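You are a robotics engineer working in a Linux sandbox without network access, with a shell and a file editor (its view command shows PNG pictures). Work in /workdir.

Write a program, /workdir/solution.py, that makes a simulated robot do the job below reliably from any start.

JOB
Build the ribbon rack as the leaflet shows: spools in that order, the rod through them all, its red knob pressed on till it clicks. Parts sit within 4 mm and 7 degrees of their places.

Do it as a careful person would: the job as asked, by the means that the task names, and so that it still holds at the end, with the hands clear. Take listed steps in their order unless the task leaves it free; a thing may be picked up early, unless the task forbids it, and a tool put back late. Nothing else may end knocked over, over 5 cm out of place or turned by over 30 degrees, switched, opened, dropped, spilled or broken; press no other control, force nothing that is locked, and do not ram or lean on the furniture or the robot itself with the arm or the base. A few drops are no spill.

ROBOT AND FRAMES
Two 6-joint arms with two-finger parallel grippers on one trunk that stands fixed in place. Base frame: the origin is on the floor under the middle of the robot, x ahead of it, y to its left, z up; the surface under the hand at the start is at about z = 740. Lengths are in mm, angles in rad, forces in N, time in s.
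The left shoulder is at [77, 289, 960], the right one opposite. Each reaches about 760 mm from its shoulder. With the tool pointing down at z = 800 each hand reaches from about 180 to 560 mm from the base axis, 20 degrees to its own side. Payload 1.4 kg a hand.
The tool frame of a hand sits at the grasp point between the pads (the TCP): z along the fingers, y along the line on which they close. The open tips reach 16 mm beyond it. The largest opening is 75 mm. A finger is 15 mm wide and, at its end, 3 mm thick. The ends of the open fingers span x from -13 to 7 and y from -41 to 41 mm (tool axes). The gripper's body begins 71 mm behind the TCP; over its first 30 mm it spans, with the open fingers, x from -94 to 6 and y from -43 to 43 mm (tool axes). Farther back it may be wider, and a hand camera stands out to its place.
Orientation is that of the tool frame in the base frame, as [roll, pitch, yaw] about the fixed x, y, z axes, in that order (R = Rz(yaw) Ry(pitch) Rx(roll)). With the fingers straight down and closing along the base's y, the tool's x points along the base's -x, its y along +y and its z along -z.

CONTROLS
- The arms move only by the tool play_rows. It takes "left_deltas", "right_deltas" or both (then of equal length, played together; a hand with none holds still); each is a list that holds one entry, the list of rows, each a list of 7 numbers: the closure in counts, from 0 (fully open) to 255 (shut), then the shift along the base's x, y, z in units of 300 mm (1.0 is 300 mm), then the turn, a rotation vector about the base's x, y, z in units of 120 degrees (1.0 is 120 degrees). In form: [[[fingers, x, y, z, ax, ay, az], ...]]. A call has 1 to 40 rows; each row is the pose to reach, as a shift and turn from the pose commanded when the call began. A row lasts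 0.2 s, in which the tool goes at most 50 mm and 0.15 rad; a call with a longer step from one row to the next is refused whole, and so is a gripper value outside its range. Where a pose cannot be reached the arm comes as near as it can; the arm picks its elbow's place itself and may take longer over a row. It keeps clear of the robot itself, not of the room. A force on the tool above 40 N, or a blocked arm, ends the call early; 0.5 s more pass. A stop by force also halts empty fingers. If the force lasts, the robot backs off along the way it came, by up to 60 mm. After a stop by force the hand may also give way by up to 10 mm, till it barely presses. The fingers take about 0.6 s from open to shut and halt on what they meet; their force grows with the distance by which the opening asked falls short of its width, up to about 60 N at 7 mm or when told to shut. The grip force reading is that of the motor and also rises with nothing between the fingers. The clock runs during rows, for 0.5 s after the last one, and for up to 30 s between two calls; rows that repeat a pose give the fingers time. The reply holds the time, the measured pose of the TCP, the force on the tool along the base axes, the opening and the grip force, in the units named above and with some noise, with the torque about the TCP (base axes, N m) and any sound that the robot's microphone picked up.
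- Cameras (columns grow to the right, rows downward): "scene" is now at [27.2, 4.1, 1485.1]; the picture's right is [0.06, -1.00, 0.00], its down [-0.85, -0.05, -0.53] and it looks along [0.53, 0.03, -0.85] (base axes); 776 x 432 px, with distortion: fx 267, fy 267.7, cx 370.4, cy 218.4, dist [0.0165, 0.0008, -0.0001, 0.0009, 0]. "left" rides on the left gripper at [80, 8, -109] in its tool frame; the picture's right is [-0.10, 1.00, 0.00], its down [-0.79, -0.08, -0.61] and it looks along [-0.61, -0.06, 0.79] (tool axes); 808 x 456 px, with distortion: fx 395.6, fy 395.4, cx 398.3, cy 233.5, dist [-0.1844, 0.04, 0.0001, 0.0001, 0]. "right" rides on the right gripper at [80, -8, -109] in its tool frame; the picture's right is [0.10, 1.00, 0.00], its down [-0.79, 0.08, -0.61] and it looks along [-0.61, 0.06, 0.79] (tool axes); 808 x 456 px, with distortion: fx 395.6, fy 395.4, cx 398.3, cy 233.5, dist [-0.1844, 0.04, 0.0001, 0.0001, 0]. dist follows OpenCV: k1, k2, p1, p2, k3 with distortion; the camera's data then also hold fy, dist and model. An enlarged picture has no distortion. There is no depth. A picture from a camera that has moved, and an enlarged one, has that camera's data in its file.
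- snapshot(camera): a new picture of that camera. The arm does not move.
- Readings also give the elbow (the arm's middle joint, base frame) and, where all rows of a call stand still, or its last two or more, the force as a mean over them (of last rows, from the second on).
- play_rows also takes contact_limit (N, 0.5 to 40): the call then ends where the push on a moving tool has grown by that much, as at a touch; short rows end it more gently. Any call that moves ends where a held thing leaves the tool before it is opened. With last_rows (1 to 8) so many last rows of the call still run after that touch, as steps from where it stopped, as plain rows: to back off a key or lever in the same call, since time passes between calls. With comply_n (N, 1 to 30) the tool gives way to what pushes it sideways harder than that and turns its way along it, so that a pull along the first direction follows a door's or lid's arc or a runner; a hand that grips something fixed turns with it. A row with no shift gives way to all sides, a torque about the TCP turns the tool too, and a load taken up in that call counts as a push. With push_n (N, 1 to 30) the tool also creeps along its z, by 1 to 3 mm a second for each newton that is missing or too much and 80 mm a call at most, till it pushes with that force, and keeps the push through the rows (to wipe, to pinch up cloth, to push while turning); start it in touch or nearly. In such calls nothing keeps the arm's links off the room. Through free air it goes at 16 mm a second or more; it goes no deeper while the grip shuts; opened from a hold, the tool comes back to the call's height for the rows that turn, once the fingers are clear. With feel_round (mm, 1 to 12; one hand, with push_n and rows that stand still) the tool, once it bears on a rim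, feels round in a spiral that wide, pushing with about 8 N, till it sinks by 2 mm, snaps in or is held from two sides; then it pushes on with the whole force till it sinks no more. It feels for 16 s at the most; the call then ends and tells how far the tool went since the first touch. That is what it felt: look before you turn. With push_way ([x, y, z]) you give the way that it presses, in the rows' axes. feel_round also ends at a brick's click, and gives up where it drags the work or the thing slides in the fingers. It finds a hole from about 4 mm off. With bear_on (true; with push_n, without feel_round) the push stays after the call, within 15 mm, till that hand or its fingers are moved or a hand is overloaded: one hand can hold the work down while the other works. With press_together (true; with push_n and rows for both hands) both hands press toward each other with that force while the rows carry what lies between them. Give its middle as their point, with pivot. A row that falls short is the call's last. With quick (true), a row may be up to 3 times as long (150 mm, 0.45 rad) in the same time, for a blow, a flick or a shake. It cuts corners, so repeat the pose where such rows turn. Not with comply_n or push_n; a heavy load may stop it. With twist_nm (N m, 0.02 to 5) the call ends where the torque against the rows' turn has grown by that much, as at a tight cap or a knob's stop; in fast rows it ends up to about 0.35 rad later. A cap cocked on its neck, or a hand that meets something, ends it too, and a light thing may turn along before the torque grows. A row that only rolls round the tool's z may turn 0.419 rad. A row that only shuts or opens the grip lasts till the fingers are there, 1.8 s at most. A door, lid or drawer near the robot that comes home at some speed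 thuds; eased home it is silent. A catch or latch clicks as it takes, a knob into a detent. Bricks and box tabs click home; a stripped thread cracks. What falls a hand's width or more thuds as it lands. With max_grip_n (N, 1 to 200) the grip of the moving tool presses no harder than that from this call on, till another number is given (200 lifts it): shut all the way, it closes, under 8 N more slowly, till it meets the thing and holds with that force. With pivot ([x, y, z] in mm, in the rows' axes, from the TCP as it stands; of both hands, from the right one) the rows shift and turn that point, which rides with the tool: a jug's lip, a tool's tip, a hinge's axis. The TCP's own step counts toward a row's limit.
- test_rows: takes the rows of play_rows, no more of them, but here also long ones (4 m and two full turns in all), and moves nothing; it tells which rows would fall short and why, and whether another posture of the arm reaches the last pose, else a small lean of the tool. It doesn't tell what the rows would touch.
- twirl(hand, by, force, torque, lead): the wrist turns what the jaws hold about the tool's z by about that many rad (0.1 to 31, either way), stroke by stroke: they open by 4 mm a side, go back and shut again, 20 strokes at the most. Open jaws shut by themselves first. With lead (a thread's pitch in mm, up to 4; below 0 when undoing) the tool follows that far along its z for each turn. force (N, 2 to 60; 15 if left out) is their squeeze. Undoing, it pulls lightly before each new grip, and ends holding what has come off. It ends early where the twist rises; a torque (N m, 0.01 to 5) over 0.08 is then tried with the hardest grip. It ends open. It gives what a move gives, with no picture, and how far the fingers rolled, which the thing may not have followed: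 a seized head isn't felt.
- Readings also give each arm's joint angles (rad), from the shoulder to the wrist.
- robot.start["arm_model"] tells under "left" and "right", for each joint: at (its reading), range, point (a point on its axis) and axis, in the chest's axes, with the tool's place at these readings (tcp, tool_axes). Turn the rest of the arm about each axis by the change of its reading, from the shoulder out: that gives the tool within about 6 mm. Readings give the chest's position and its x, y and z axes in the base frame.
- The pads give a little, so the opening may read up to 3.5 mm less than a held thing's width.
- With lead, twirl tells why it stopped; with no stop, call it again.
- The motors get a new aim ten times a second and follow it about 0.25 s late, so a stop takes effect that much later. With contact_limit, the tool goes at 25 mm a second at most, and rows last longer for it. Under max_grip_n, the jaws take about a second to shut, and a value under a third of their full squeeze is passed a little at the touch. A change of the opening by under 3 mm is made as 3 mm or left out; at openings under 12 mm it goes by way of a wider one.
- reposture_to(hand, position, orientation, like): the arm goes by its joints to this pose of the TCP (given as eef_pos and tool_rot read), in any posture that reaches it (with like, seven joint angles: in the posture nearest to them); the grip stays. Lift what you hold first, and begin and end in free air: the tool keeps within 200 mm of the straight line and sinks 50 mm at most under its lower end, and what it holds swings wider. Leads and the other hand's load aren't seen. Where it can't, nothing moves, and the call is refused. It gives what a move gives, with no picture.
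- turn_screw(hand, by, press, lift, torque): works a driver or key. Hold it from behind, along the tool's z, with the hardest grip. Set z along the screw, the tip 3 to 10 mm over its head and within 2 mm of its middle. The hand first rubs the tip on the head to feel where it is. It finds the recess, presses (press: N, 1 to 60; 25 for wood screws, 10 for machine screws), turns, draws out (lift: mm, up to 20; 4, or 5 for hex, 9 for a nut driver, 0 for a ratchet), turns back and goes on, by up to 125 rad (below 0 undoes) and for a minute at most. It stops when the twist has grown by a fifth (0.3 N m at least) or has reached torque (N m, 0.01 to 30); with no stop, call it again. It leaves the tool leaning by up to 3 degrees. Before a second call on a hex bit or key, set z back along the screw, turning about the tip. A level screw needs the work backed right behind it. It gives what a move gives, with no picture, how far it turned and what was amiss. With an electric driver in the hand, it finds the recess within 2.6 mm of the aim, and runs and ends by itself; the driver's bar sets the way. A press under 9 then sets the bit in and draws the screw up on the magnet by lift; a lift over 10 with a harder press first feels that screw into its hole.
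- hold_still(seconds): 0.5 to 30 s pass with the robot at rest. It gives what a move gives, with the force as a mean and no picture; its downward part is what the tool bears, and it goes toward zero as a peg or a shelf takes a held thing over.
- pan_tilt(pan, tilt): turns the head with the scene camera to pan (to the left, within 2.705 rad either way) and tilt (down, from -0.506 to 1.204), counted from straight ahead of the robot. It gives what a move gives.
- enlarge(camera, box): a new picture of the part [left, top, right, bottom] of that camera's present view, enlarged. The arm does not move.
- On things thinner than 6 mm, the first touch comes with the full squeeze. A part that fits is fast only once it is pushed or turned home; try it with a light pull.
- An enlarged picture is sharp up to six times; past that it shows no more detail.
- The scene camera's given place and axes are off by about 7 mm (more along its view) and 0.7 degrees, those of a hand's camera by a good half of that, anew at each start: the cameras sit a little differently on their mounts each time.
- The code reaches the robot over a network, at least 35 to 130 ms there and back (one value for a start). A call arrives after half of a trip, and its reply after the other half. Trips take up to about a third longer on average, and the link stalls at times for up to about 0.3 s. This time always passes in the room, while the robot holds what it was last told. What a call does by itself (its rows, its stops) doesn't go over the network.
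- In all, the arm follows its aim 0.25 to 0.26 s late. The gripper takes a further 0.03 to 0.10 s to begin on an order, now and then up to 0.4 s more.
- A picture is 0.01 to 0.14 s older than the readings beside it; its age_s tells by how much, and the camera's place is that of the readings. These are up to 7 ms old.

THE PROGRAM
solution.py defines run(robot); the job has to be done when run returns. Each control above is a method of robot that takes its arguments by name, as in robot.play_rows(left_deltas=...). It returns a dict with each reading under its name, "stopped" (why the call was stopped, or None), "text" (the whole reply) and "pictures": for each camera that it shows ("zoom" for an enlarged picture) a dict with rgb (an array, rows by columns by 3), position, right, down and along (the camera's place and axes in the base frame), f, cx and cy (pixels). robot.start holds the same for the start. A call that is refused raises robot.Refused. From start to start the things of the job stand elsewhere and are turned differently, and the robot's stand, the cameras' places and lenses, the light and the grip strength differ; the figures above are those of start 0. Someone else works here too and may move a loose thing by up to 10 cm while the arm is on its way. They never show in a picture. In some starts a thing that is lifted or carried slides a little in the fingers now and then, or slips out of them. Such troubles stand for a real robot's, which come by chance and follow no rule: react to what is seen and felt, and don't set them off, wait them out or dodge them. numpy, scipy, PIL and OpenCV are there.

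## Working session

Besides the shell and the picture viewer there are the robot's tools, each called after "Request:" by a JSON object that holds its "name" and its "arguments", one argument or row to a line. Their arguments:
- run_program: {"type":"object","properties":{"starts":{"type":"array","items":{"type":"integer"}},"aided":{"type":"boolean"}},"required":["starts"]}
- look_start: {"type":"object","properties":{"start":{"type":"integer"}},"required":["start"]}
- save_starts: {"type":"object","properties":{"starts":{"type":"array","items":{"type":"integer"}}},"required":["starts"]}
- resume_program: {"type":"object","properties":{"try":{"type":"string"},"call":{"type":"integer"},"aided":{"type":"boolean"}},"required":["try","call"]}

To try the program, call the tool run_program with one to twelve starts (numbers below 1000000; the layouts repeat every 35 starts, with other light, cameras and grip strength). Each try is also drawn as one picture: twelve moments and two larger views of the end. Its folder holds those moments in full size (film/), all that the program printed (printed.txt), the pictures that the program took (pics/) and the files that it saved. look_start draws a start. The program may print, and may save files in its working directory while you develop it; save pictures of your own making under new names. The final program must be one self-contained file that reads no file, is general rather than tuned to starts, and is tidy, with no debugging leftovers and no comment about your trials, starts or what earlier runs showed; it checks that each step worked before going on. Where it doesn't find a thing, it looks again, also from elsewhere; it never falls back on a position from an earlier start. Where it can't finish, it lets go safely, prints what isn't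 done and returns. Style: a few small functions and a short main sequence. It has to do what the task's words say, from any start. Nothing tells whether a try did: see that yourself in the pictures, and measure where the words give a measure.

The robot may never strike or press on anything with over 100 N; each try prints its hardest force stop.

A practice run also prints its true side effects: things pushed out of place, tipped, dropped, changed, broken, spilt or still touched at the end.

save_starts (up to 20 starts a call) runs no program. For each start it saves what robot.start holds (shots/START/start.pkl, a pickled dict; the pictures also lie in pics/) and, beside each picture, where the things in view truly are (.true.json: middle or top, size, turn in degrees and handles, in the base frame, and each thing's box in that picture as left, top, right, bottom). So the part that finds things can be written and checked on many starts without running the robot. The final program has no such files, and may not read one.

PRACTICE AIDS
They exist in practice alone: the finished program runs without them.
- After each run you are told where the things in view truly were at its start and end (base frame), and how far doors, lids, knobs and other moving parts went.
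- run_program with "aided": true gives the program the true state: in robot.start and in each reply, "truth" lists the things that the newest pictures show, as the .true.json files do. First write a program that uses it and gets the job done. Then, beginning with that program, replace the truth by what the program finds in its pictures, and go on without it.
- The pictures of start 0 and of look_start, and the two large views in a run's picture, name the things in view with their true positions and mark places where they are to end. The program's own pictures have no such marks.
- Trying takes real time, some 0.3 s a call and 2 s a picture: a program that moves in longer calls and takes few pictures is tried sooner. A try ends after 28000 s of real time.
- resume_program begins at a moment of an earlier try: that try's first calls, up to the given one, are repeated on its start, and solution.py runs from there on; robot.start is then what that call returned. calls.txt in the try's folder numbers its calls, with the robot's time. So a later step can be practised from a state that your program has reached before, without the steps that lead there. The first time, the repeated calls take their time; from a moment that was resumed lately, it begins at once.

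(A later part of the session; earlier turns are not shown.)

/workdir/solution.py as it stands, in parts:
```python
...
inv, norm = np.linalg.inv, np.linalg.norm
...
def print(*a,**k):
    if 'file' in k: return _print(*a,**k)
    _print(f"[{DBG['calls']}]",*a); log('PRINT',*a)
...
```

Request:
{"name": "run_program", "arguments": {
  "starts": [15,16,18,21,23,25,26,27,28,29,31,32],
  "aided": true
}}

```text
start 15: the program ran to its end; ended at 686 s after 603 calls; force stops 0; side effects: rr rod is still touched; picture: runs/029_start15/film.png
truly, at the start (base frame, mm): ribbon rack base middle [572.0, 16.0, 759.0], turned 26.0 degrees; red ribbon spool middle [573.0, 221.0, 773.0], turned -8.0 degrees; yellow ribbon spool middle [458.0, 339.0, 773.0], turned -8.0 degrees; teal ribbon spool middle [587.0, 320.0, 773.0], turned -8.0 degrees; purple ribbon spool middle [444.0, 240.0, 773.0], turned -8.0 degrees; white rack end middle [595.0, -260.0, 781.0], turned -99.0 degrees; white rack end middle [586.0, -319.0, 781.0], turned -99.0 degrees; wooden ribbon rod middle [448.0, -291.0, 760.0], turned -96.0 degrees; red end knob middle [527.0, -370.0, 754.0], turned -99.0 degrees; ribbon spool tray middle [515.0, 280.0, 749.0], turned -98.0 degrees; ribbon rod tray middle [517.0, -303.0, 748.0], turned -99.0 degrees
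truly, at the end (base frame, mm): ribbon rack base middle [445.0, -17.0, 759.0], turned -79.0 degrees; red ribbon spool middle [437.0, 24.0, 788.0], turned -169.0 degrees; yellow ribbon spool middle [442.0, -4.0, 788.0], turned -169.0 degrees; teal ribbon spool middle [448.0, -32.0, 787.0], turned 11.0 degrees; purple ribbon spool middle [453.0, -59.0, 787.0], turned 10.0 degrees; white rack end middle [456.0, -75.0, 781.0], turned -79.0 degrees; white rack end middle [434.0, 41.0, 781.0], turned -80.0 degrees; wooden ribbon rod middle [445.0, -16.0, 788.0], turned 11.0 degrees; red end knob middle [458.0, -96.0, 766.0], turned 160.0 degrees; ribbon rod tray middle [517.0, -303.0, 748.0], turned -99.0 degrees; ribbon spool tray middle [515.0, 280.0, 749.0], turned -98.0 degrees; roller handle middle [740.0, -261.0, 765.0], turned -90.0 degrees; iron type holder middle [740.0, 240.0, 750.0], turned -90.0 degrees
[523] Trouble: the knob did not click.
[548] Trouble: the knob and the base are not both to be seen.
[575] Trouble: the knob and the base are not both to be seen.
[602] Trouble: the knob and the base are not both to be seen.
[602] Not done: knob, last look.
[602] VERDICT BAD [ 0.8  1.   1.3  0.6  0.2 22.8  0.3  0.3]

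start 16: the program ran to its end; ended at 557 s after 515 calls; force stops 0; side effects: none; picture: runs/029_start16/film.png
truly, at the start (base frame, mm): ribbon rack base middle [536.0, 19.0, 759.0], turned 149.0 degrees; red ribbon spool middle [513.0, 244.0, 773.0], turned -8.0 degrees; yellow ribbon spool middle [398.0, 362.0, 773.0], turned -8.0 degrees; teal ribbon spool middle [527.0, 343.0, 773.0], turned -8.0 degrees; purple ribbon spool middle [384.0, 263.0, 773.0], turned -8.0 degrees; white rack end middle [569.0, -197.0, 781.0], turned -92.0 degrees; white rack end middle [566.0, -257.0, 781.0], turned -92.0 degrees; wooden ribbon rod middle [426.0, -246.0, 760.0], turned -89.0 degrees; red end knob middle [514.0, -315.0, 754.0], turned -92.0 degrees; ribbon spool tray middle [456.0, 303.0, 749.0], turned -98.0 degrees; ribbon rod tray middle [496.0, -249.0, 748.0], turned -92.0 degrees
truly, at the end (base frame, mm): ribbon rack base middle [429.0, 14.0, 759.0], turned -80.0 degrees; red ribbon spool middle [422.0, 55.0, 787.0], turned 10.0 degrees; yellow ribbon spool middle [427.0, 27.0, 787.0], turned -170.0 degrees; teal ribbon spool middle [432.0, 0.0, 788.0], turned -170.0 degrees; purple ribbon spool middle [437.0, -27.0, 787.0], turned 10.0 degrees; white rack end middle [440.0, -44.0, 781.0], turned -80.0 degrees; white rack end middle [419.0, 72.0, 781.0], turned -79.0 degrees; wooden ribbon rod middle [429.0, 15.0, 787.0], turned 10.0 degrees; red end knob middle [442.0, -59.0, 787.0], turned -170.0 degrees; ribbon spool tray middle [456.0, 303.0, 749.0], turned -98.0 degrees; ribbon rod tray middle [497.0, -249.0, 748.0], turned -92.0 degrees
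[514] VERDICT good [1.  1.1 0.7 1.1 1.  1.1 0.8 0.3]

start 18: the program ran to its end; ended at 568 s after 500 calls; force stops 0; side effects: none; picture: runs/029_start18/film.png
truly, at the start (base frame, mm): ribbon rack base middle [434.0, 88.0, 759.0], turned -76.0 degrees; red ribbon spool middle [437.0, 321.0, 773.0], turned -1.0 degrees; yellow ribbon spool middle [309.0, 423.0, 773.0], turned -1.0 degrees; teal ribbon spool middle [439.0, 421.0, 773.0], turned -1.0 degrees; purple ribbon spool middle [307.0, 323.0, 773.0], turned -1.0 degrees; white rack end middle [461.0, -155.0, 781.0], turned -85.0 degrees; white rack end middle [467.0, -215.0, 781.0], turned -85.0 degrees; wooden ribbon rod middle [327.0, -223.0, 760.0], turned -81.0 degrees; red end knob middle [423.0, -279.0, 754.0], turned -85.0 degrees; ribbon spool tray middle [373.0, 372.0, 749.0], turned -91.0 degrees; ribbon rod tray middle [397.0, -216.0, 748.0], turned -85.0 degrees; iron type holder middle [590.0, 340.0, 750.0], turned -90.0 degrees; roller handle middle [590.0, -161.0, 765.0], turned -90.0 degrees
truly, at the end (base frame, mm): ribbon rack base middle [392.0, 37.0, 759.0], turned -80.0 degrees; red ribbon spool middle [384.0, 78.0, 788.0], turned -169.0 degrees; yellow ribbon spool middle [389.0, 50.0, 788.0], turned -170.0 degrees; teal ribbon spool middle [394.0, 22.0, 787.0], turned -170.0 degrees; purple ribbon spool middle [400.0, -5.0, 788.0], turned 11.0 degrees; white rack end middle [403.0, -21.0, 781.0], turned -80.0 degrees; white rack end middle [381.0, 94.0, 781.0], turned -79.0 degrees; wooden ribbon rod middle [392.0, 38.0, 787.0], turned 11.0 degrees; red end knob middle [406.0, -37.0, 787.0], turned -169.0 degrees; ribbon spool tray middle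 [373.0, 372.0, 749.0], turned -91.0 degrees; ribbon rod tray middle [397.0, -216.0, 748.0], turned -85.0 degrees; iron type holder middle [590.0, 340.0, 750.0], turned -90.0 degrees
[49] Trouble: the base is not where it was expected.
[499] VERDICT good [1.1 1.2 1.3 0.9 1.  1.6 0.8 1.3]

start 21: the program ran to its end; ended at 543 s after 507 calls; force stops 0; side effects: none; picture: runs/029_start21/film.png
truly, at the start (base frame, mm): ribbon rack base middle [533.0, 27.0, 759.0], turned 33.0 degrees; red ribbon spool middle [511.0, 207.0, 773.0], turned -6.0 degrees; yellow ribbon spool middle [392.0, 320.0, 773.0], turned -6.0 degrees; teal ribbon spool middle [521.0, 306.0, 773.0], turned -6.0 degrees; purple ribbon spool middle [381.0, 220.0, 773.0], turned -6.0 degrees; white rack end middle [546.0, -146.0, 781.0], turned -91.0 degrees; white rack end middle [545.0, -206.0, 781.0], turned -91.0 degrees; wooden ribbon rod middle [405.0, -197.0, 760.0], turned -88.0 degrees; red end knob middle [493.0, -265.0, 754.0], turned -91.0 degrees; ribbon spool tray middle [451.0, 263.0, 749.0], turned -96.0 degrees; ribbon rod tray middle [475.0, -199.0, 748.0], turned -91.0 degrees
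truly, at the end (base frame, mm): ribbon rack base middle [381.0, 45.0, 759.0], turned -80.0 degrees; red ribbon spool middle [374.0, 86.0, 787.0], turned 10.0 degrees; yellow ribbon spool middle [379.0, 59.0, 787.0], turned 10.0 degrees; teal ribbon spool middle [383.0, 31.0, 788.0], turned 10.0 degrees; purple ribbon spool middle [388.0, 3.0, 787.0], turned -170.0 degrees; white rack end middle [391.0, -14.0, 781.0], turned -80.0 degrees; white rack end middle [371.0, 103.0, 781.0], turned -80.0 degrees; wooden ribbon rod middle [381.0, 46.0, 787.0], turned -170.0 degrees; red end knob middle [394.0, -28.0, 787.0], turned -170.0 degrees; ribbon spool tray middle [452.0, 263.0, 749.0], turned -96.0 degrees
[506] VERDICT good [1.  0.7 0.7 0.7 1.  1.1 0.9 0.3]

start 23: the program ran to its end; ended at 569 s after 504 calls; force stops 0; side effects: none; picture: runs/029_start23/film.png
truly, at the start (base frame, mm): ribbon rack base middle [406.0, 63.0, 759.0], turned 134.0 degrees; red ribbon spool middle [463.0, 282.0, 773.0], turned 2.0 degrees; yellow ribbon spool middle [329.0, 376.0, 773.0], turned 2.0 degrees; teal ribbon spool middle [459.0, 382.0, 773.0], turned 2.0 degrees; purple ribbon spool middle [333.0, 276.0, 773.0], turned 2.0 degrees; white rack end middle [515.0, -119.0, 781.0], turned -86.0 degrees; white rack end middle [519.0, -179.0, 781.0], turned -86.0 degrees; wooden ribbon rod middle [379.0, -183.0, 760.0], turned -83.0 degrees; red end knob middle [473.0, -242.0, 754.0], turned -86.0 degrees; ribbon spool tray middle [396.0, 329.0, 749.0], turned -88.0 degrees; ribbon rod tray middle [449.0, -178.0, 748.0], turned -86.0 degrees; iron type holder middle [640.0, 290.0, 750.0], turned -90.0 degrees
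truly, at the end (base frame, mm): ribbon rack base middle [414.0, 60.0, 759.0], turned -81.0 degrees; red ribbon spool middle [407.0, 101.0, 787.0], turned 9.0 degrees; yellow ribbon spool middle [412.0, 74.0, 787.0], turned 9.0 degrees; teal ribbon spool middle [416.0, 46.0, 788.0], turned 9.0 degrees; purple ribbon spool middle [421.0, 18.0, 787.0], turned -171.0 degrees; white rack end middle [424.0, 1.0, 781.0], turned -81.0 degrees; white rack end middle [404.0, 118.0, 781.0], turned -81.0 degrees; wooden ribbon rod middle [414.0, 62.0, 787.0], turned 10.0 degrees; red end knob middle [426.0, -13.0, 787.0], turned -171.0 degrees; ribbon spool tray middle [396.0, 329.0, 749.0], turned -88.0 degrees
[503] VERDICT good [1.1 0.5 0.5 0.6 1.4 1.2 1.1 0.8]

start 25: the program ran to its end; ended at 593 s after 568 calls; force stops 0; side effects: none; picture: runs/029_start25/film.png
truly, at the start (base frame, mm): ribbon rack base middle [563.0, -40.0, 759.0], turned 93.0 degrees; red ribbon spool middle [525.0, 208.0, 773.0], turned -5.0 degrees; yellow ribbon spool middle [403.0, 318.0, 773.0], turned -5.0 degrees; teal ribbon spool middle [533.0, 308.0, 773.0], turned -5.0 degrees; purple ribbon spool middle [395.0, 219.0, 773.0], turned -5.0 degrees; white rack end middle [568.0, -272.0, 781.0], turned -87.0 degrees; white rack end middle [571.0, -332.0, 781.0], turned -87.0 degrees; wooden ribbon rod middle [431.0, -333.0, 760.0], turned -84.0 degrees; red end knob middle [524.0, -394.0, 754.0], turned -87.0 degrees; ribbon spool tray middle [464.0, 263.0, 749.0], turned -95.0 degrees; ribbon rod tray middle [501.0, -330.0, 748.0], turned -87.0 degrees; iron type holder middle [690.0, 240.0, 750.0], turned -90.0 degrees
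truly, at the end (base frame, mm): ribbon rack base middle [394.0, -80.0, 759.0], turned -90.0 degrees; red ribbon spool middle [394.0, -38.0, 787.0], turned 0.0 degrees; yellow ribbon spool middle [394.0, -66.0, 788.0], turned 0.0 degrees; teal ribbon spool middle [394.0, -94.0, 788.0], turned 0.0 degrees; purple ribbon spool middle [394.0, -122.0, 788.0], turned 180.0 degrees; white rack end middle [393.0, -22.0, 781.0], turned -90.0 degrees; white rack end middle [394.0, -139.0, 781.0], turned -90.0 degrees; wooden ribbon rod middle [394.0, -79.0, 787.0], turned 1.0 degrees; red end knob middle [395.0, -155.0, 787.0], turned -179.0 degrees; ribbon rod tray middle [501.0, -330.0, 748.0], turned -87.0 degrees; ribbon spool tray middle [464.0, 263.0, 749.0], turned -95.0 degrees
[120] Trouble: the end is not where it was expected.
[567] VERDICT good [0.6 0.5 0.5 0.6 1.  1.5 1.4 0. ]

start 26: the program ran to its end; ended at 582 s after 495 calls; force stops 0; side effects: none; picture: runs/029_start26/film.png
truly, at the start (base frame, mm): ribbon rack base middle [522.0, 128.0, 759.0], turned -29.0 degrees; red ribbon spool middle [541.0, 344.0, 773.0], turned 1.0 degrees; yellow ribbon spool middle [409.0, 441.0, 773.0], turned 1.0 degrees; teal ribbon spool middle [539.0, 444.0, 773.0], turned 1.0 degrees; purple ribbon spool middle [411.0, 341.0, 773.0], turned 1.0 degrees; white rack end middle [516.0, -95.0, 781.0], turned -90.0 degrees; white rack end middle [516.0, -155.0, 781.0], turned -90.0 degrees; wooden ribbon rod middle [376.0, -150.0, 760.0], turned -87.0 degrees; red end knob middle [466.0, -215.0, 754.0], turned -90.0 degrees; ribbon rod tray middle [446.0, -150.0, 748.0], turned -90.0 degrees; ribbon spool tray middle [475.0, 393.0,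 749.0], turned -89.0 degrees
truly, at the end (base frame, mm): ribbon rack base middle [446.0, 118.0, 759.0], turned -69.0 degrees; red ribbon spool middle [431.0, 158.0, 787.0], turned -159.0 degrees; yellow ribbon spool middle [441.0, 132.0, 788.0], turned 21.0 degrees; teal ribbon spool middle [451.0, 105.0, 787.0], turned -159.0 degrees; purple ribbon spool middle [461.0, 79.0, 788.0], turned 21.0 degrees; white rack end middle [467.0, 63.0, 781.0], turned -69.0 degrees; white rack end middle [425.0, 174.0, 781.0], turned -69.0 degrees; wooden ribbon rod middle [445.0, 120.0, 787.0], turned 21.0 degrees; red end knob middle [472.0, 49.0, 787.0], turned -159.0 degrees; ribbon spool tray middle [475.0, 393.0, 749.0], turned -89.0 degrees
[413] Trouble: row 22 steps farther than a row can; nothing moved.
[493] VERDICT good [0.7 1.  0.5 0.8 1.6 1.3 0.2 0.9]

start 27: the program ran to its end; ended at 65 s after 57 calls; force stops 0; side effects: rr base is still touched; picture: runs/029_start27/film.png
truly, at the start (base frame, mm): ribbon rack base middle [481.0, 24.0, 759.0], turned 60.0 degrees; red ribbon spool middle [480.0, 247.0, 773.0], turned 4.0 degrees; yellow ribbon spool middle [343.0, 337.0, 773.0], turned 4.0 degrees; teal ribbon spool middle [472.0, 347.0, 773.0], turned 4.0 degrees; purple ribbon spool middle [350.0, 237.0, 773.0], turned 4.0 degrees; white rack end middle [475.0, -227.0, 781.0], turned -93.0 degrees; white rack end middle [472.0, -287.0, 781.0], turned -93.0 degrees; wooden ribbon rod middle [333.0, -275.0, 760.0], turned -89.0 degrees; red end knob middle [420.0, -344.0, 754.0], turned -93.0 degrees; ribbon rod tray middle [403.0, -278.0, 748.0], turned -93.0 degrees; ribbon spool tray middle [411.0, 292.0, 749.0],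 turned -86.0 degrees; roller handle middle [640.0, -211.0, 765.0], turned -90.0 degrees; iron type holder middle [640.0, 290.0, 750.0], turned -90.0 degrees
truly, at the end (base frame, mm): ribbon rack base middle [481.0, 24.0, 759.0], turned 60.0 degrees; red ribbon spool middle [480.0, 247.0, 773.0], turned 4.0 degrees; yellow ribbon spool middle [343.0, 337.0, 773.0], turned 4.0 degrees; teal ribbon spool middle [472.0, 347.0, 773.0], turned 4.0 degrees; purple ribbon spool middle [350.0, 237.0, 773.0], turned 4.0 degrees; white rack end middle [475.0, -227.0, 781.0], turned -93.0 degrees; white rack end middle [472.0, -287.0, 781.0], turned -93.0 degrees; wooden ribbon rod middle [333.0, -275.0, 760.0], turned -89.0 degrees; red end knob middle [420.0, -344.0, 754.0], turned -93.0 degrees; ribbon spool tray middle [411.0, 292.0, 749.0], turned -86.0 degrees; roller handle middle [640.0, -211.0, 765.0], turned -90.0 degrees; iron type holder middle [640.0, 290.0, 750.0], turned -90.0 degrees; ribbon rod tray middle [403.0, -278.0, 748.0], turned -93.0 degrees; ribbon rack leaflet middle [841.0, 65.0, 873.0], turned -87.0 degrees
[47] Trouble: the left arm did not get through.
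[49] Trouble: row 4 steps farther than a row can; nothing moved.
[51] Trouble: row 3 steps farther than a row can; nothing moved.
[53] Trouble: row 4 steps farther than a row can; nothing moved.
[53] Not done: set the base, first end, second end, spool 1, spool 2, spool 3, spool 4, rod, knob, last look.
[53] VERDICT BAD [260.9 350.9 311.5 233.4 333.8 444.8 201.3 260.7]

start 28: the program ran to its end; ended at 702 s after 590 calls; force stops 0; side effects: rr rod is still touched; picture: runs/029_start28/film.png
truly, at the start (base frame, mm): ribbon rack base middle [396.0, 89.0, 759.0], turned -7.0 degrees; red ribbon spool middle [415.0, 325.0, 773.0], turned -6.0 degrees; yellow ribbon spool middle [295.0, 437.0, 773.0], turned -6.0 degrees; teal ribbon spool middle [424.0, 424.0, 773.0], turned -6.0 degrees; purple ribbon spool middle [285.0, 337.0, 773.0], turned -6.0 degrees; white rack end middle [439.0, -140.0, 781.0], turned -80.0 degrees; white rack end middle [450.0, -199.0, 781.0], turned -80.0 degrees; wooden ribbon rod middle [311.0, -219.0, 760.0], turned -77.0 degrees; red end knob middle [411.0, -267.0, 754.0], turned -80.0 degrees; ribbon spool tray middle [355.0, 381.0, 749.0], turned -96.0 degrees; ribbon rod tray middle [380.0, -207.0, 748.0], turned -80.0 degrees; roller handle middle [590.0, -161.0, 765.0], turned -90.0 degrees; iron type holder middle [590.0, 340.0, 750.0], turned -90.0 degrees
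truly, at the end (base frame, mm): ribbon rack base middle [411.0, 65.0, 759.0], turned -69.0 degrees; red ribbon spool middle [396.0, 104.0, 787.0], turned 21.0 degrees; yellow ribbon spool middle [406.0, 78.0, 788.0], turned 21.0 degrees; teal ribbon spool middle [416.0, 51.0, 787.0], turned -159.0 degrees; purple ribbon spool middle [426.0, 25.0, 787.0], turned 21.0 degrees; white rack end middle [432.0, 9.0, 781.0], turned -69.0 degrees; white rack end middle [390.0, 120.0, 781.0], turned -69.0 degrees; wooden ribbon rod middle [411.0, 66.0, 787.0], turned 21.0 degrees; red end knob middle [438.0, -9.0, 766.0], turned 169.0 degrees; ribbon rod tray middle [380.0, -206.0, 748.0], turned -80.0 degrees; roller handle middle [590.0, -161.0, 765.0], turned -90.0 degrees; ribbon spool tray middle [355.0, 381.0, 749.0], turned -96.0 degrees; iron type holder middle [590.0, 340.0, 750.0], turned -90.0 degrees; ribbon rack leaflet middle [747.0, 90.0, 873.0], turned -89.0 degrees
[510] Trouble: the knob did not click.
[535] Trouble: the knob and the base are not both to be seen.
[562] Trouble: the knob and the base are not both to be seen.
[589] Trouble: the knob and the base are not both to be seen.
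[589] Not done: knob, last look.
[589] VERDICT BAD [ 0.8  0.5  1.   0.7  1.1 22.4  0.9  0.2]

start 29: the program ran to its end; ended at 575 s after 509 calls; force stops 0; side effects: none; picture: runs/029_start29/film.png
truly, at the start (base frame, mm): ribbon rack base middle [462.0, -10.0, 759.0], turned -171.0 degrees; red ribbon spool middle [530.0, 188.0, 773.0], turned -3.0 degrees; yellow ribbon spool middle [406.0, 295.0, 773.0], turned -3.0 degrees; teal ribbon spool middle [536.0, 288.0, 773.0], turned -3.0 degrees; purple ribbon spool middle [400.0, 195.0, 773.0], turned -3.0 degrees; white rack end middle [532.0, -230.0, 781.0], turned -82.0 degrees; white rack end middle [540.0, -289.0, 781.0], turned -82.0 degrees; wooden ribbon rod middle [401.0, -304.0, 760.0], turned -79.0 degrees; red end knob middle [500.0, -356.0, 754.0], turned -82.0 degrees; ribbon rod tray middle [471.0, -294.0, 748.0], turned -82.0 degrees; ribbon spool tray middle [468.0, 242.0, 749.0], turned -93.0 degrees
truly, at the end (base frame, mm): ribbon rack base middle [441.0, -41.0, 759.0], turned -90.0 degrees; red ribbon spool middle [441.0, 1.0, 788.0], turned 3.0 degrees; yellow ribbon spool middle [441.0, -27.0, 788.0], turned 1.0 degrees; teal ribbon spool middle [441.0, -55.0, 787.0], turned 0.0 degrees; purple ribbon spool middle [441.0, -83.0, 787.0], turned -180.0 degrees; white rack end middle [442.0, -100.0, 781.0], turned -89.0 degrees; white rack end middle [440.0, 18.0, 781.0], turned -89.0 degrees; wooden ribbon rod middle [441.0, -40.0, 787.0], turned 1.0 degrees; red end knob middle [442.0, -116.0, 787.0], turned -179.0 degrees; ribbon rod tray middle [471.0, -294.0, 748.0], turned -82.0 degrees; ribbon spool tray middle [468.0, 242.0, 749.0], turned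 -93.0 degrees
[39] Trouble: the label is not to be made out.
[508] VERDICT good [0.6 0.5 0.5 0.6 1.  1.5 1.  1. ]

start 31: the program ran to its end; ended at 622 s after 570 calls; force stops 0; side effects: none; picture: runs/029_start31/film.png
truly, at the start (base frame, mm): ribbon rack base middle [541.0, 141.0, 759.0], turned 171.0 degrees; red ribbon spool middle [520.0, 372.0, 773.0], turned 5.0 degrees; yellow ribbon spool middle [382.0, 461.0, 773.0], turned 5.0 degrees; teal ribbon spool middle [512.0, 471.0, 773.0], turned 5.0 degrees; purple ribbon spool middle [390.0, 361.0, 773.0], turned 5.0 degrees; white rack end middle [527.0, -85.0, 781.0], turned -83.0 degrees; white rack end middle [534.0, -145.0, 781.0], turned -83.0 degrees; wooden ribbon rod middle [394.0, -156.0, 760.0], turned -80.0 degrees; red end knob middle [491.0, -210.0, 754.0], turned -83.0 degrees; ribbon spool tray middle [451.0, 416.0, 749.0], turned -85.0 degrees; ribbon rod tray middle [464.0, -148.0, 748.0], turned -83.0 degrees
truly, at the end (base frame, mm): ribbon rack base middle [430.0, 108.0, 759.0], turned -70.0 degrees; red ribbon spool middle [416.0, 148.0, 787.0], turned 20.0 degrees; yellow ribbon spool middle [425.0, 122.0, 788.0], turned 20.0 degrees; teal ribbon spool middle [435.0, 95.0, 787.0], turned -160.0 degrees; purple ribbon spool middle [445.0, 69.0, 787.0], turned 20.0 degrees; white rack end middle [450.0, 53.0, 781.0], turned -70.0 degrees; white rack end middle [409.0, 164.0, 781.0], turned -70.0 degrees; wooden ribbon rod middle [429.0, 110.0, 787.0], turned 20.0 degrees; red end knob middle [455.0, 39.0, 787.0], turned -160.0 degrees; ribbon spool tray middle [451.0, 416.0, 749.0], turned -85.0 degrees
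[137] Trouble: the end is not where it was expected.
[569] VERDICT good [0.7 0.9 0.6 1.1 1.6 1.5 0.5 1. ]

start 32: the program ran to its end; ended at 658 s after 550 calls; force stops 0; side effects: rr rod is still touched; picture: runs/029_start32/film.png
truly, at the start (base frame, mm): ribbon rack base middle [387.0, 48.0, 759.0], turned 107.0 degrees; red ribbon spool middle [407.0, 253.0, 773.0], turned -1.0 degrees; yellow ribbon spool middle [279.0, 356.0, 773.0], turned -1.0 degrees; teal ribbon spool middle [409.0, 353.0, 773.0], turned -1.0 degrees; purple ribbon spool middle [277.0, 256.0, 773.0], turned -1.0 degrees; white rack end middle [459.0, -230.0, 781.0], turned -106.0 degrees; white rack end middle [443.0, -288.0, 781.0], turned -106.0 degrees; wooden ribbon rod middle [310.0, -246.0, 760.0], turned -102.0 degrees; red end knob middle [379.0, -332.0, 754.0], turned -106.0 degrees; ribbon spool tray middle [343.0, 304.0, 749.0], turned -91.0 degrees; ribbon rod tray middle [377.0, -264.0, 748.0], turned -106.0 degrees; iron type holder middle [590.0, 290.0, 750.0], turned -90.0 degrees; roller handle middle [590.0, -211.0, 765.0], turned -90.0 degrees
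truly, at the end (base frame, mm): ribbon rack base middle [418.0, 1.0, 759.0], turned -80.0 degrees; red ribbon spool middle [411.0, 42.0, 787.0], turned 10.0 degrees; yellow ribbon spool middle [416.0, 14.0, 787.0], turned 10.0 degrees; teal ribbon spool middle [421.0, -14.0, 788.0], turned 10.0 degrees; purple ribbon spool middle [426.0, -40.0, 787.0], turned 10.0 degrees; white rack end middle [429.0, -57.0, 781.0], turned -80.0 degrees; white rack end middle [407.0, 58.0, 781.0], turned -80.0 degrees; wooden ribbon rod middle [418.0, 2.0, 788.0], turned -170.0 degrees; red end knob middle [433.0, -77.0, 787.0], turned -175.0 degrees; ribbon rod tray middle [377.0, -264.0, 748.0], turned -106.0 degrees; roller handle middle [590.0, -211.0, 765.0], turned -90.0 degrees; ribbon spool tray middle [342.0, 304.0, 749.0], turned -91.0 degrees; iron type holder middle [590.0, 290.0, 750.0], turned -90.0 degrees; ribbon rack leaflet middle [807.0, 26.0, 873.0], turned -100.0 degrees
[470] Trouble: the knob did not click.
[495] Trouble: the knob and the base are not both to be seen.
[522] Trouble: the knob and the base are not both to be seen.
[549] Trouble: the knob and the base are not both to be seen.
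[549] Not done: knob, last look.
[549] VERDICT BAD [1.  1.1 1.3 1.1 0.2 5.2 0.8 1.3]
```

```bash
cd /workdir; for s in 15 28 32; do echo "== $s"; sed -n '/>> fit_knob/,/PRINT Trouble/p' runs/029_start$s/log.txt | sed -n '1,/PRINT Trouble/p' | tail -n +14 | grep -vE "look .* base ok" | cut -c1-150 | awk '!/squeeze/ || (n++%2==0)'; done; grep SLID runs/029*/log.txt | cut -c10-120
```

```text
== 15
[468 504s]  look 228 left rod ok 0.75 0.75 [-0.  -0.1  0.   0.   0.   0. ]
[471 506s]  look 230 left rod ok 0.79 0.79 [-0.  -0.1 -0.  -0.  -0.   0. ]
[474 510s]    grip left 20.5
[477 516s]  look 232 head knob ok 0.62 0.62 [ 2.4 -3.   2.7  1.  -0.2 -0.2]
[479 516s]  look 234 right knob ok 0.78 0.00 [ 0.3 -0.2 -0.1 -0.5 -0.1 -0.1]
[480 519s]   = offset ('knob', array([ 0.7,  0.5,  1. ,  0.1, -0.1,  0.2]))
[481 520s]   = offset ('knob', array([-0.1, -0.1,  0. ,  0.1, -0.1,  0.3]))
[483 520s]  look 236 head knob ok 0.60 0.60 [ 0.  -0.2  0.4  0.  -0.   0. ]
[485 520s]  look 238 right knob ok 0.81 0.81 [-0.  -0.   0.2 -0.  -0.  -0. ]
[485 520s]   = offset ('knob', array([ 0.2,  0. , -0. ,  0.1, -0.3,  0.2]))
[486 524s]    call {'contact_limit': 8} F [[2.7, -4.9, -0.1]]
[487 525s] squeeze [-0.9  4.2  3.6] [ 2.9 -6.5  1.5] [ 0.1  3.5  1.6 -1.4 -0.6 -0.5] [432.4  63.7 791.6] [ 464.3 -106.6  793.5]
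[489 527s] squeeze [-0.2  7.3  5.4] [  3.8 -10.3   1.9] [ 0.5  5.7  2.7 -2.6 -0.7 -1. ] [431.6  62.6 791.2] [ 464.  -105.3  792.9]
[491 530s] squeeze [-2.9 11.5  9.3] [ -0.9 -12.    3.6] [-0.1  7.3  1.9 -2.3 -0.9 -1. ] [431.4  61.3 791.1] [ 464.9 -104.7  792.9]
[493 532s] squeeze [-1.6 16.1 13. ] [  2.6 -15.8   2.9] [ 1.  10.   2.5 -2.6 -1.1 -1.2] [431.1  59.6 791. ] [ 465.  -103.8  792.2]
[495 534s] squeeze [-2.2 16.  11. ] [  2.4 -14.5   1. ] [ 0.1 15.5 -1.7 -1.8 -0.8 -0.8] [431.9  57.8 791.3] [ 464.2 -100.4  789.8]
[497 537s] squeeze [-2.3 17.6 10.8] [  3.6 -17.    3. ] [-0.2 17.4 -2.8 -2.  -0.4 -0.8] [431.8  57.4 791.4] [463.6 -98.9 788.8]
[499 539s] squeeze [-3.  18.9 10.4] [  0.3 -18.2   3.2] [-0.4 19.7 -4.3 -1.7 -0.5 -1.1] [431.4  56.6 791.6] [463.3 -97.4 787.9]
[501 541s] squeeze [-3.3 20.6 12. ] [  0.2 -21.1   3.1] [-0.6 21.4 -5.1 -2.  -0.6 -0.7] [431.4  56.3 791.7] [463.  -95.9 787.1]
[503 544s] squeeze [-3.2 17.1  5.1] [  1.3 -15.3   1.3] [-1.1 31.7 -8.6 -0.9 -0.9 -0.1] [432.1  52.1 792.2] [461.8 -90.2 785.9]
[505 546s] squeeze [-2.2 17.4  2.8] [  1.1 -20.6   0.7] [-1.5 32.8 -8.7 -1.1 -0.2 -0.1] [432.   51.9 792.6] [461.4 -89.3 785.9]
[507 548s] squeeze [-3.9 18.2  2.8] [  4.6 -24.    2.7] [-2.6 34.  -9.2 -1.  -0.5 -0.6] [431.9  52.2 793.1] [460.8 -87.7 785.3]
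[509 551s] squeeze [ 0.3 17.8  3.8] [  6.3 -25.4   2.9] [-2.9 34.  -8.9 -1.4 -0.4 -1. ] [431.6  54.6 792.9] [460.7 -85.  785.1]
[511 553s] squeeze [-4.6 20.5  2.9] [  5.8 -27.    2.8] [-2.9 35.1 -7.8 -1.9 -0.6 -0.6] [431.4  56.6 792.9] [460.2 -82.  784.9]
[513 555s] squeeze [-6.8 23.1  7. ] [  6.4 -29.9   3.4] [-3.3 36.8 -8.  -1.8 -0.8 -0.9] [431.1  55.8 792.6] [460.  -81.1 784.9]
[515 559s] ease [0.  4.1 4.5] [ 2.3 -7.6  0.8] [431.4  61.1 791.1] [462.1 -87.1 781.3]
[516 560s] ease [-0.8  2.9  2. ] [ 2.5 -2.6 -1. ] [431.7  61.4 791.3] [462.1 -88.7 779.2]
[516 560s]   = offset ('knob', array([-23. ,   1.5, -17.5,   0.4,  -3.1,  -1.3]))
[520 565s]    STOP play_rows stopped in row 3 (left hand): the force on the tool changed by as much as was asked; the commanded pose now lies on the r
[520 565s]    call {'contact_limit': 8} F [[1.4, -0.1, 1.3]]
[523 569s] PRINT Trouble: the knob did not click.
== 28
[453 507s]  look 222 left rod ok 0.85 0.85 [-0. -0. -0. -0. -0.  0.]
[456 509s]  look 224 left rod ok 0.83 0.83 [-0.  -0.1 -0.  -0.  -0.   0. ]
[459 514s]    grip left 20.6
[462 520s]  look 226 head knob ok 0.65 0.65 [ 2.7 -3.3  2.4  1.   0.1 -0.1]
[464 520s]  look 228 right knob ok 0.77 0.58 [-0.1  0.1  0.7 -0.7 -0.3 -0.2]
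[465 523s]   = offset ('knob', array([ 1.6, -0.5,  0.5,  0.1,  0.1,  0. ]))
[466 524s]   = offset ('knob', array([-0.1, -0.1, -0.3,  0.1, -0. ,  0. ]))
[468 524s]  look 230 head knob ok 0.64 0.64 [-0.  -0.9 -0.1  0.1  0.1 -0.1]
[470 524s]  look 232 right knob ok 0.80 0.80 [ 0.  -0.   0.2 -0.1 -0.1 -0. ]
[470 524s]   = offset ('knob', array([ 0.7, -0.6, -0.4,  0. , -0.1, -0. ]))
[471 528s]    call {'contact_limit': 8} F [[4.6, -5.2, 1.0]]
[472 529s] squeeze [-3.4  5.2  6.7] [ 3.1 -7.3  1.3] [-1.8  2.  -0.4 -0.9 -0.4 -0.7] [392.5 141.9 791.8] [454.8 -20.8 792.3]
[474 532s] squeeze [-5.3  9.7  8.1] [ 5.4 -8.8  1.5] [-2.3  4.2 -0.1 -1.8 -0.7 -0.7] [392.6 140.8 792. ] [454.2 -19.5 791.3]
[476 534s] squeeze [-3.2 10.7  7.7] [  1.3 -11.4   2.9] [-3.2  5.8 -0.8 -1.4  0.  -1.2] [392.3 139.8 792.2] [454.2 -18.6 790.2]
[478 537s] squeeze [-3.4 12.2  5.4] [ 5.3 -8.5  0.1] [-4.  11.2 -2.9 -1.5 -0.2 -1.1] [392.5 137.9 792.1] [453.2 -15.2 788.9]
[480 539s] squeeze [-5.3 13.4  9.3] [  2.  -12.2  -0.2] [-5.3 14.4 -5.7 -0.8 -0.1 -0.7] [393.1 136.8 792.2] [452.3 -13.4 787.3]
[482 542s] squeeze [-5.2 15.4  8.5] [  4.9 -13.5  -0.9] [-5.7 16.4 -7.7 -1.  -0.1 -0.5] [393.6 135.8 792.5] [451.9 -12.6 785.7]
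[484 544s] squeeze [-2.9 10.1  1.7] [ 2.  -9.2 -0.1] [ -8.8  24.4 -11.7   0.7   1.   -0. ] [393.6 134.2 793.1] [448.5  -6.6 784.3]
[486 546s] squeeze [-4.  10.9 -0.3] [  4.9 -14.7  -0.4] [ -9.4  25.4 -11.5   0.2   0.7  -0.6] [393.6 134.2 793.2] [447.8  -5.4 784.4]
[488 549s] squeeze [-4.3 10.7  1.6] [  8.  -16.    1.2] [-10.1  26.3 -11.9  -0.3   0.5  -0.6] [393.1 134.6 793.4] [447.1  -3.8 784. ]
[490 552s] squeeze [-2.9 10.7  3.5] [  8.  -17.7   2.7] [-10.3  26.7 -11.3  -0.4   0.1  -0.4] [392.6 136.1 793.1] [445.9  -2.1 783.7]
[492 554s] squeeze [-2.1 15.2  3.9] [  6.9 -21.1   3.1] [-10.6  27.8 -10.9  -0.7   0.3  -0.5] [392.2 136.  793. ] [445.4  -1.1 783.6]
[494 556s] squeeze [-5.5 14.6  5.2] [  5.8 -24.4   2.4] [-11.8  28.5 -10.8  -0.8   0.1  -0.6] [392.3 136.6 792.9] [444.9   0.4 783.3]
[496 559s] squeeze [-5.5 17.3  7.3] [ 10.8 -26.3   3.9] [-13.   29.5 -10.   -1.   -0.5  -0.9] [392.4 136.1 793. ] [444.    1.  783.1]
[498 561s] squeeze [-9.6 20.3  8.6] [  9.9 -30.3   5.4] [-13.6  30.9 -10.7  -1.1   0.   -0.7] [392.7 135.7 793. ] [443.7   2.1 782.6]
[500 564s] squeeze [-9.5 21.6  6.5] [ 10.9 -31.3   5.7] [-14.2  32.3 -11.2  -1.1  -0.1  -0.7] [392.9 135.5 793.2] [443.1   3.2 782.3]
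[502 567s] ease [-1.2  3.3  4.1] [ 1.6 -9.2  3.1] [391.6 139.7 791.5] [447.   -1.8 780. ]
[503 568s] ease [-3.1  2.1  5.1] [ 1.4 -2.7 -0.2] [392.  140.4 791.6] [448.5  -3.6 778. ]
[503 568s]   = offset ('knob', array([-22.4,   0.5, -17.7,  -0.4,  -2.9,  -1.3]))
[507 574s]    STOP play_rows stopped in row 4 (left hand): the force on the tool changed by as much as was asked; the commanded pose now lies on the r
[507 574s]    call {'contact_limit': 8} F [[0.4, 0.7, 3.4]]
[510 578s] PRINT Trouble: the knob did not click.
== 32
[414 476s]  look 199 left rod ok 0.80 0.80 [ 0.  -0.1  0.   0.   0.  -0. ]
[417 478s]  look 201 left rod ok 0.83 0.83 [ 0.  -0.1 -0.1  0.   0.   0. ]
[420 481s]    grip left 20.5
[423 487s]  look 203 head knob ok 0.58 0.58 [ 3.4 -1.7  3.1  1.2 -0.3 -0.7]
[425 487s]  look 205 right knob ok 0.70 0.05 [-0.8 -0.   0.8 -0.7 -0.1  0.5]
[426 490s]   = offset ('knob', array([ 0.4, -0.4,  0.3,  0.4, -0.2,  0.2]))
[428 490s]  look 207 head knob FAIL 0.42 0.42 [ 0.9 -1.6  0.4  0.  -0.1 -0.1]
[430 490s]  look 209 right knob ok 0.68 0.68 [-0.1 -0.1  0.2 -0.1 -0.   0.1]
[430 490s]   = offset ('knob', array([ 2.4, -0.1, -0.1,  0.4, -0.6, -0. ]))
[431 493s]   = offset ('knob', array([-1. ,  0.2,  0.6, -0.1, -0. ,  0.1]))
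[433 493s]  look 211 head knob ok 0.58 0.58 [-0.  -0.1  0.4  0.1  0.   0.1]
[435 493s]  look 213 right knob ok 0.68 0.68 [-0.  -0.   0.1 -0.  -0.  -0. ]
[435 493s]   = offset ('knob', array([-0.8,  0.2,  0.6, -0.1, -0.1,  0.1]))
[436 497s]    call {'contact_limit': 8} F [[0.7, -5.7, 2.3]]
[437 498s] squeeze [-1.8  6.   3.4] [ 2.1 -6.3  1.8] [-0.   6.3  2.2 -0.9 -0.1 -0.3] [404.5  83.6 792.6] [436.1 -83.9 794.9]
[439 500s] squeeze [-1.1  8.   8.5] [ -0.7 -11.2   4.6] [-0.4  8.4  3.4 -1.8 -0.4 -1. ] [404.2  82.  792. ] [436.2 -83.2 794.3]
[441 503s] squeeze [-2.8 11.8  8.2] [ 2.7 -9.4  1.2] [-1.6 12.5  1.  -1.8 -0.3 -0.8] [404.1  80.2 792. ] [435.7 -80.9 792.8]
[443 505s] squeeze [-2.9 12.9  9.4] [ -1.2 -13.9   5.4] [-1.7 13.7  1.  -2.  -0.2 -0.6] [404.3  80.1 792.3] [435.2 -79.8 792.3]
[445 507s] squeeze [-2.3 15.9 12.3] [  3.8 -16.9   6.1] [-1.6 15.5  1.2 -1.4 -0.3 -1.1] [404.1  79.4 792.1] [434.9 -78.8 792.2]
[447 510s] squeeze [-1.  18.3 12.7] [  0.4 -20.7   5.3] [-1.7 17.1  1.1 -1.6  0.2 -0.7] [404.   79.  792.2] [434.8 -77.6 792.7]
[449 512s] squeeze [-2.2 21.2 14.6] [  0.6 -23.6   6.4] [-1.8 18.3  1.2 -1.8 -0.1 -0.8] [403.9  78.6 792.3] [434.4 -76.8 792.6]
[451 514s] squeeze [-3.7 24.  16.5] [  4.8 -25.7   5.6] [-2.8 20.7  1.5 -1.8 -0.8 -1.1] [404.2  77.4 791.9] [434.1 -75.5 793. ]
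[453 517s] squeeze [-4.4 26.8 15.7] [  4.4 -28.6   7.7] [-2.7 23.4  1.2 -1.8 -0.5 -0.8] [404.   76.  792.1] [433.6 -74.2 793. ]
[455 519s] squeeze [-4.3 27.8 15.1] [  3.4 -29.3   7.8] [-4.1 26.3  1.9 -1.6  0.2 -1. ] [404.5  74.4 791.4] [433.3 -72.9 793.1]
[457 522s] squeeze [-5.3 26.7 13. ] [  2.2 -30.    6.2] [-3.7 29.3  2.  -1.4  0.1 -0.7] [404.6  74.7 791.8] [433.2 -69.7 793.4]
[459 524s] squeeze [-5.2 29.2 12.7] [  5.3 -30.6   5.4] [-4.  33.2  1.6 -1.3  0.1 -0.8] [404.6  73.6 792. ] [432.6 -67.  793.5]
[461 526s] squeeze [-5.1 29.4 12.7] [  2.  -33.6   7.3] [-5.2 34.2  1.2 -1.3  0.1 -0.8] [404.8  73.8 791.9] [432.3 -65.7 793.6]
[462 529s] ease [-1.2  4.7  4.4] [ 0.1 -8.8  6.1] [404.3  79.7 790.9] [434.2 -71.6 792.1]
[463 530s] ease [-0.3  1.6  1.6] [-0.9 -2.2  2.7] [404.5  80.2 791.3] [434.9 -73.  792.4]
[463 530s]   = offset ('knob', array([-17.1,   1.1,  -3.3,  -1.5,  -1.4,  -0.9]))
[467 535s]    call {'contact_limit': 8} F [[-2.0, 3.3, 1.5]]
[470 539s] PRINT Trouble: the knob did not click.
start15/log.txt:[198 229s]    SLID red spool [-1.6 -1.5  0.  -0.1 -0.6  0.2]
start16/log.txt:[402 446s]    SLID rod [-3.   0.3 -3.4 -0.  -1.8 -0.1]
start18/log.txt:[400 463s]    SLID rod [ 2.  -1.   2.7  0.2  1.2  0.3]
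start18/log.txt:[402 463s]    SLID rod [-1.3  2.4 -1.7 -0.5 -0.7 -0.7]
start23/log.txt:[162 198s]    SLID red spool [-1.5 -1.4  0.2 -0.1 -0.6  0.3]
start23/log.txt:[403 457s]    SLID rod [-1.9 -0.3 -2.1  0.1 -1.1  0.1]
start25/log.txt:[84 109s]    SLID end [-1.1 -0.3  2.1  1.2 -1.4 -1.3]
start25/log.txt:[154 175s]    SLID end [-0.2 -0.   2.3  1.4  1.9 -0.5]
start25/log.txt:[412 439s]    SLID rod [ 0.3 -4.2 -0.   0.   0.   0.2]
start25/log.txt:[428 460s]    SLID rod [-2.3  1.5  1.  -0.2 -0.6 -0.1]
start28/log.txt:[225 258s]    SLID yellow spool [ 0.9  0.1  1.  -0.  -5.6  0.1]
start28/log.txt:[372 422s]    SLID rod [ 1.9 -0.9  0.   0.  -0.  -0.1]
start28/log.txt:[409 466s]    SLID rod [ 1.6 -1.2  2.6  0.1  1.   0.4]
start28/log.txt:[411 466s]    SLID rod [-0.9  1.8 -1.2 -0.2 -0.5 -0.7]
start28/log.txt:[414 470s]    SLID rod [ 1.1 -1.9  1.5  0.4  0.6  0.5]
start28/log.txt:[419 474s]    SLID rod [-1.8 -0.4 -2.4  0.1 -1.1  0.1]
start29/log.txt:[111 142s]    SLID end [-0.8 -0.5  0.9  2.2 -2.5 -1. ]
start29/log.txt:[147 186s]    SLID end [-2.3 -0.6  1.3  1.7 -1.6 -1.1]
start29/log.txt:[239 282s]    SLID yellow spool [-1.8 -1.3  0.3 -0.1 -0.7  0.2]
start29/log.txt:[276 320s]    SLID teal spool [-1.9 -1.   0.2  0.  -0.4  0.2]
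start29/log.txt:[362 417s]    SLID rod [-1.1 -4.8 -0.2 -0.   0.1  0.1]
start32/log.txt:[163 200s]    SLID red spool [-1.7 -1.1  0.1  0.1 -0.5  0.2]
```

```bash
cd /workdir && cat > /tmp/e.py <<'E'
import numpy as np, cv2
from scipy.spatial.transform import Rotation
np.set_printoptions(precision=1,suppress=True)
def run(robot):
    r=robot.start
    R=Rotation.from_euler('xyz',r['right_tool_rot']).as_matrix()
    Z=np.array([0,0,1.]); X=-R[:,2]*[1,1,0]; X/=np.linalg.norm(X); Y=np.cross(Z,X); B=np.array([X,Y,Z])
    p0=np.array(r['right_eef_pos']); q0=np.array(r['left_eef_pos'])
    cv2.imwrite('r0.png',robot.enlarge(camera='right',box=[260,150,560,320])['pictures']['zoom']['rgb'][...,::-1])
    print(B@r['right_wrist_force'],B@r['left_wrist_force'])
    for d in [(0,0,3),(0,0,-3),(0,0,-3),(0,0,3),(0,3,0),(0,-3,0),(0,-3,0),(0,3,0),(0,0,6),(0,0,-6),(0,0,-6),(0,0,6),(0,6,0),(0,-6,0),(0,-6,0),(0,6,0)]:
        r=robot.play_rows(right_deltas=[[[255,*map(float,d@B/300),0,0,0]]*3])
        print(d,B@(r['right_eef_pos']-p0),B@r['right_wrist_force'],B@(r['left_eef_pos']-q0),r['stopped'] or '')
        if B[0]@(r['right_eef_pos']-p0)<-3: break
    cv2.imwrite('r1.png',robot.enlarge(camera='right',box=[260,150,560,320])['pictures']['zoom']['rgb'][...,::-1])
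E
cp /tmp/e.py solution.py
```

```text
(no output)
```

Request:
{"name": "resume_program", "arguments": {
  "try": "029_start15",
  "call": 486
}}

```text
start 15: the program ran to its end; ended at 543 s after 18 calls; force stops 0; side effects: rr rod is still touched; rr knob is still touched; picture: runs/030_start15/film.png
truly, at the start (base frame, mm): ribbon rack base middle [572.0, 16.0, 759.0], turned 26.0 degrees; red ribbon spool middle [573.0, 221.0, 773.0], turned -8.0 degrees; yellow ribbon spool middle [458.0, 339.0, 773.0], turned -8.0 degrees; teal ribbon spool middle [587.0, 320.0, 773.0], turned -8.0 degrees; purple ribbon spool middle [444.0, 240.0, 773.0], turned -8.0 degrees; white rack end middle [595.0, -260.0, 781.0], turned -99.0 degrees; white rack end middle [586.0, -319.0, 781.0], turned -99.0 degrees; wooden ribbon rod middle [448.0, -291.0, 760.0], turned -96.0 degrees; red end knob middle [527.0, -370.0, 754.0], turned -99.0 degrees; ribbon spool tray middle [515.0, 280.0, 749.0], turned -98.0 degrees; ribbon rod tray middle [517.0, -303.0, 748.0], turned -99.0 degrees
truly, at the end (base frame, mm): ribbon rack base middle [445.0, -20.0, 759.0], turned -80.0 degrees; red ribbon spool middle [438.0, 21.0, 788.0], turned -170.0 degrees; yellow ribbon spool middle [442.0, -6.0, 788.0], turned -170.0 degrees; teal ribbon spool middle [447.0, -34.0, 788.0], turned -170.0 degrees; purple ribbon spool middle [452.0, -62.0, 788.0], turned -170.0 degrees; white rack end middle [455.0, -78.0, 781.0], turned -80.0 degrees; white rack end middle [435.0, 38.0, 781.0], turned -80.0 degrees; wooden ribbon rod middle [444.0, -15.0, 787.0], turned 10.0 degrees; red end knob middle [459.0, -100.0, 787.0], turned -170.0 degrees; ribbon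 rod tray middle [517.0, -303.0, 748.0], turned -99.0 degrees; ribbon spool tray middle [515.0, 280.0, 749.0], turned -98.0 degrees; roller handle middle [740.0, -261.0, 765.0], turned -90.0 degrees; iron type holder middle [740.0, 240.0, 750.0], turned -90.0 degrees
[4.6 2.2 0.8] [-2.6  0.1  1.8]
(0, 0, 3) [ 0.1 -0.   1.1] [ 4.3  3.  -1.9] [-0.1  0.   0. ] 
(0, 0, -3) [-0.1 -0.4 -0.2] [4.4 2.7 2.1] [-0.4  0.1 -0.1] 
(0, 0, -3) [-0.1 -0.3 -0.7] [ 3.8 -3.2  2.9] [-0.4  0.1 -0.1] 
(0, 0, 3) [-0.2 -0.4 -0.3] [3.1 1.3 0.9] [-0.4  0.1  0. ] 
(0, 3, 0) [-0.1  0.  -0.2] [ 3.4 -2.2  0.8] [-0.4  0.1  0. ] 
(0, -3, 0) [ 0.1 -0.1 -0.1] [3.  0.  0.8] [-0.5  0.1  0. ] 
(0, -3, 0) [ 0.  -0.9 -0.2] [2.6 1.2 0.5] [-0.5  0.   0. ] 
(0, 3, 0) [ 0.2 -0.1  0.4] [ 2.2 -2.2  0.4] [-0.5  0.   0. ] 
(0, 0, 6) [-0.3 -0.   3.5] [ 2.9  2.3 -2.4] [-0.8 -0.3  0.1] 
(0, 0, -6) [0.1 0.2 0.8] [ 1.8 -1.1  1.7] [-0.9 -0.1 -0.1] 
(0, 0, -6) [-0.6 -0.2 -1.5] [ 4.4 -3.5  4.3] [-1.  -0.1 -0.1] 
(0, 0, 6) [-0.5  0.   0.1] [4.  1.8 0.4] [-0.9 -0.1  0. ] 
(0, 6, 0) [-0.8  2.8  0.9] [ 1.7 -4.4  1.9] [-1.  0.  0.] 
(0, -6, 0) [-0.9  1.5  1. ] [4.  2.  1.2] [-0.9 -0.1  0. ] 
(0, -6, 0) [-1.  -1.4  0.8] [2.3 3.3 0.6] [-0.7 -0.2  0. ] 
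(0, 6, 0) [-1.5 -0.2  1.3] [ 2.  -2.2  0.4] [-0.7 -0.2  0.1]
```

Request:
{"name": "resume_program", "arguments": {
  "try": "029_start28",
  "call": 471
}}

```text
start 28: the program ran to its end; ended at 548 s after 18 calls; force stops 0; side effects: rr rod is still touched; rr knob is still touched; picture: runs/031_start28/film.png
truly, at the start (base frame, mm): ribbon rack base middle [396.0, 89.0, 759.0], turned -7.0 degrees; red ribbon spool middle [415.0, 325.0, 773.0], turned -6.0 degrees; yellow ribbon spool middle [295.0, 437.0, 773.0], turned -6.0 degrees; teal ribbon spool middle [424.0, 424.0, 773.0], turned -6.0 degrees; purple ribbon spool middle [285.0, 337.0, 773.0], turned -6.0 degrees; white rack end middle [439.0, -140.0, 781.0], turned -80.0 degrees; white rack end middle [450.0, -199.0, 781.0], turned -80.0 degrees; wooden ribbon rod middle [311.0, -219.0, 760.0], turned -77.0 degrees; red end knob middle [411.0, -267.0, 754.0], turned -80.0 degrees; ribbon spool tray middle [355.0, 381.0, 749.0], turned -96.0 degrees; ribbon rod tray middle [380.0, -207.0, 748.0], turned -80.0 degrees; roller handle middle [590.0, -161.0, 765.0], turned -90.0 degrees; iron type holder middle [590.0, 340.0, 750.0], turned -90.0 degrees
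truly, at the end (base frame, mm): ribbon rack base middle [412.0, 61.0, 759.0], turned -69.0 degrees; red ribbon spool middle [398.0, 100.0, 787.0], turned 20.0 degrees; yellow ribbon spool middle [407.0, 74.0, 788.0], turned 21.0 degrees; teal ribbon spool middle [418.0, 47.0, 788.0], turned -18.0 degrees; purple ribbon spool middle [428.0, 21.0, 788.0], turned -56.0 degrees; white rack end middle [434.0, 6.0, 783.0], turned -69.0 degrees; white rack end middle [392.0, 117.0, 781.0], turned -70.0 degrees; wooden ribbon rod middle [411.0, 66.0, 789.0], turned 13.0 degrees; red end knob middle [439.0, -17.0, 784.0], turned -160.0 degrees; ribbon rod tray middle [380.0, -206.0, 748.0], turned -80.0 degrees; roller handle middle [590.0, -161.0, 765.0], turned -90.0 degrees; ribbon spool tray middle [355.0, 381.0, 749.0], turned -96.0 degrees; iron type holder middle [590.0, 340.0, 750.0], turned -90.0 degrees; ribbon rack leaflet middle [747.0, 90.0, 873.0], turned -89.0 degrees
[6.4 0.4 1. ] [-3.7 -0.7  3.7]
(0, 0, 3) [0.3 0.2 0.5] [ 4.5 -0.  -0.5] [-0.1  0.   0. ] 
(0, 0, -3) [0.4 0.3 0.1] [ 3.9 -1.3  0.4] [-0.1  0.2  0.1] 
(0, 0, -3) [ 0.3  0.7 -1.4] [ 4.4 -2.5  2.8] [-0.2  0.3  0. ] 
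(0, 0, 3) [ 0.2  0.8 -0.6] [ 4.4 -1.9  1.2] [-0.3  0.4  0. ] 
(0, 3, 0) [ 0.3  1.8 -0.1] [ 4.3 -3.7  0.8] [-0.4  0.4  0. ] 
(0, -3, 0) [ 0.1  1.1 -1. ] [5.9 1.7 0.8] [-0.5  0.2  0. ] 
(0, -3, 0) [ 0.2  0.4 -1. ] [3.9 3.1 0.9] [-0.5  0.1  0.1] 
(0, 3, 0) [ 0.1  1.3 -0.8] [ 4.3 -2.1  0.9] [-0.5  0.2  0.1] 
(0, 0, 6) [0.2 0.5 3.3] [ 2.  -3.6 -1.2] [-0.7 -0.1 -0.1] 
(0, 0, -6) [0.2 0.8 0.4] [ 2.1 -1.9  1.6] [-0.8  0.  -0.1] 
(0, 0, -6) [ 0.1  1.2 -5. ] [ 3.6 -2.5  2.4] [-0.6 -0.1  0. ] 
(0, 0, 6) [ 0.2  1.  -2.7] [ 3.1  1.2 -1.8] [-0.6 -0.1  0. ] 
(0, 6, 0) [ 0.1  4.2 -0.6] [ 2.  -3.1 -0.1] [-1.   0.2 -0.2] 
(0, -6, 0) [-0.1  2.6 -1.1] [ 4.   2.8 -0.6] [-1.3  0.2 -0.2] 
(0, -6, 0) [-0.2 -3.5 -1.8] [ 3.3  3.1 -0.9] [-1.2  0.1 -0.2] 
(0, 6, 0) [-0.1 -1.5 -1.3] [ 1.3 -3.4  1.2] [-1.2  0.1 -0.2]
```

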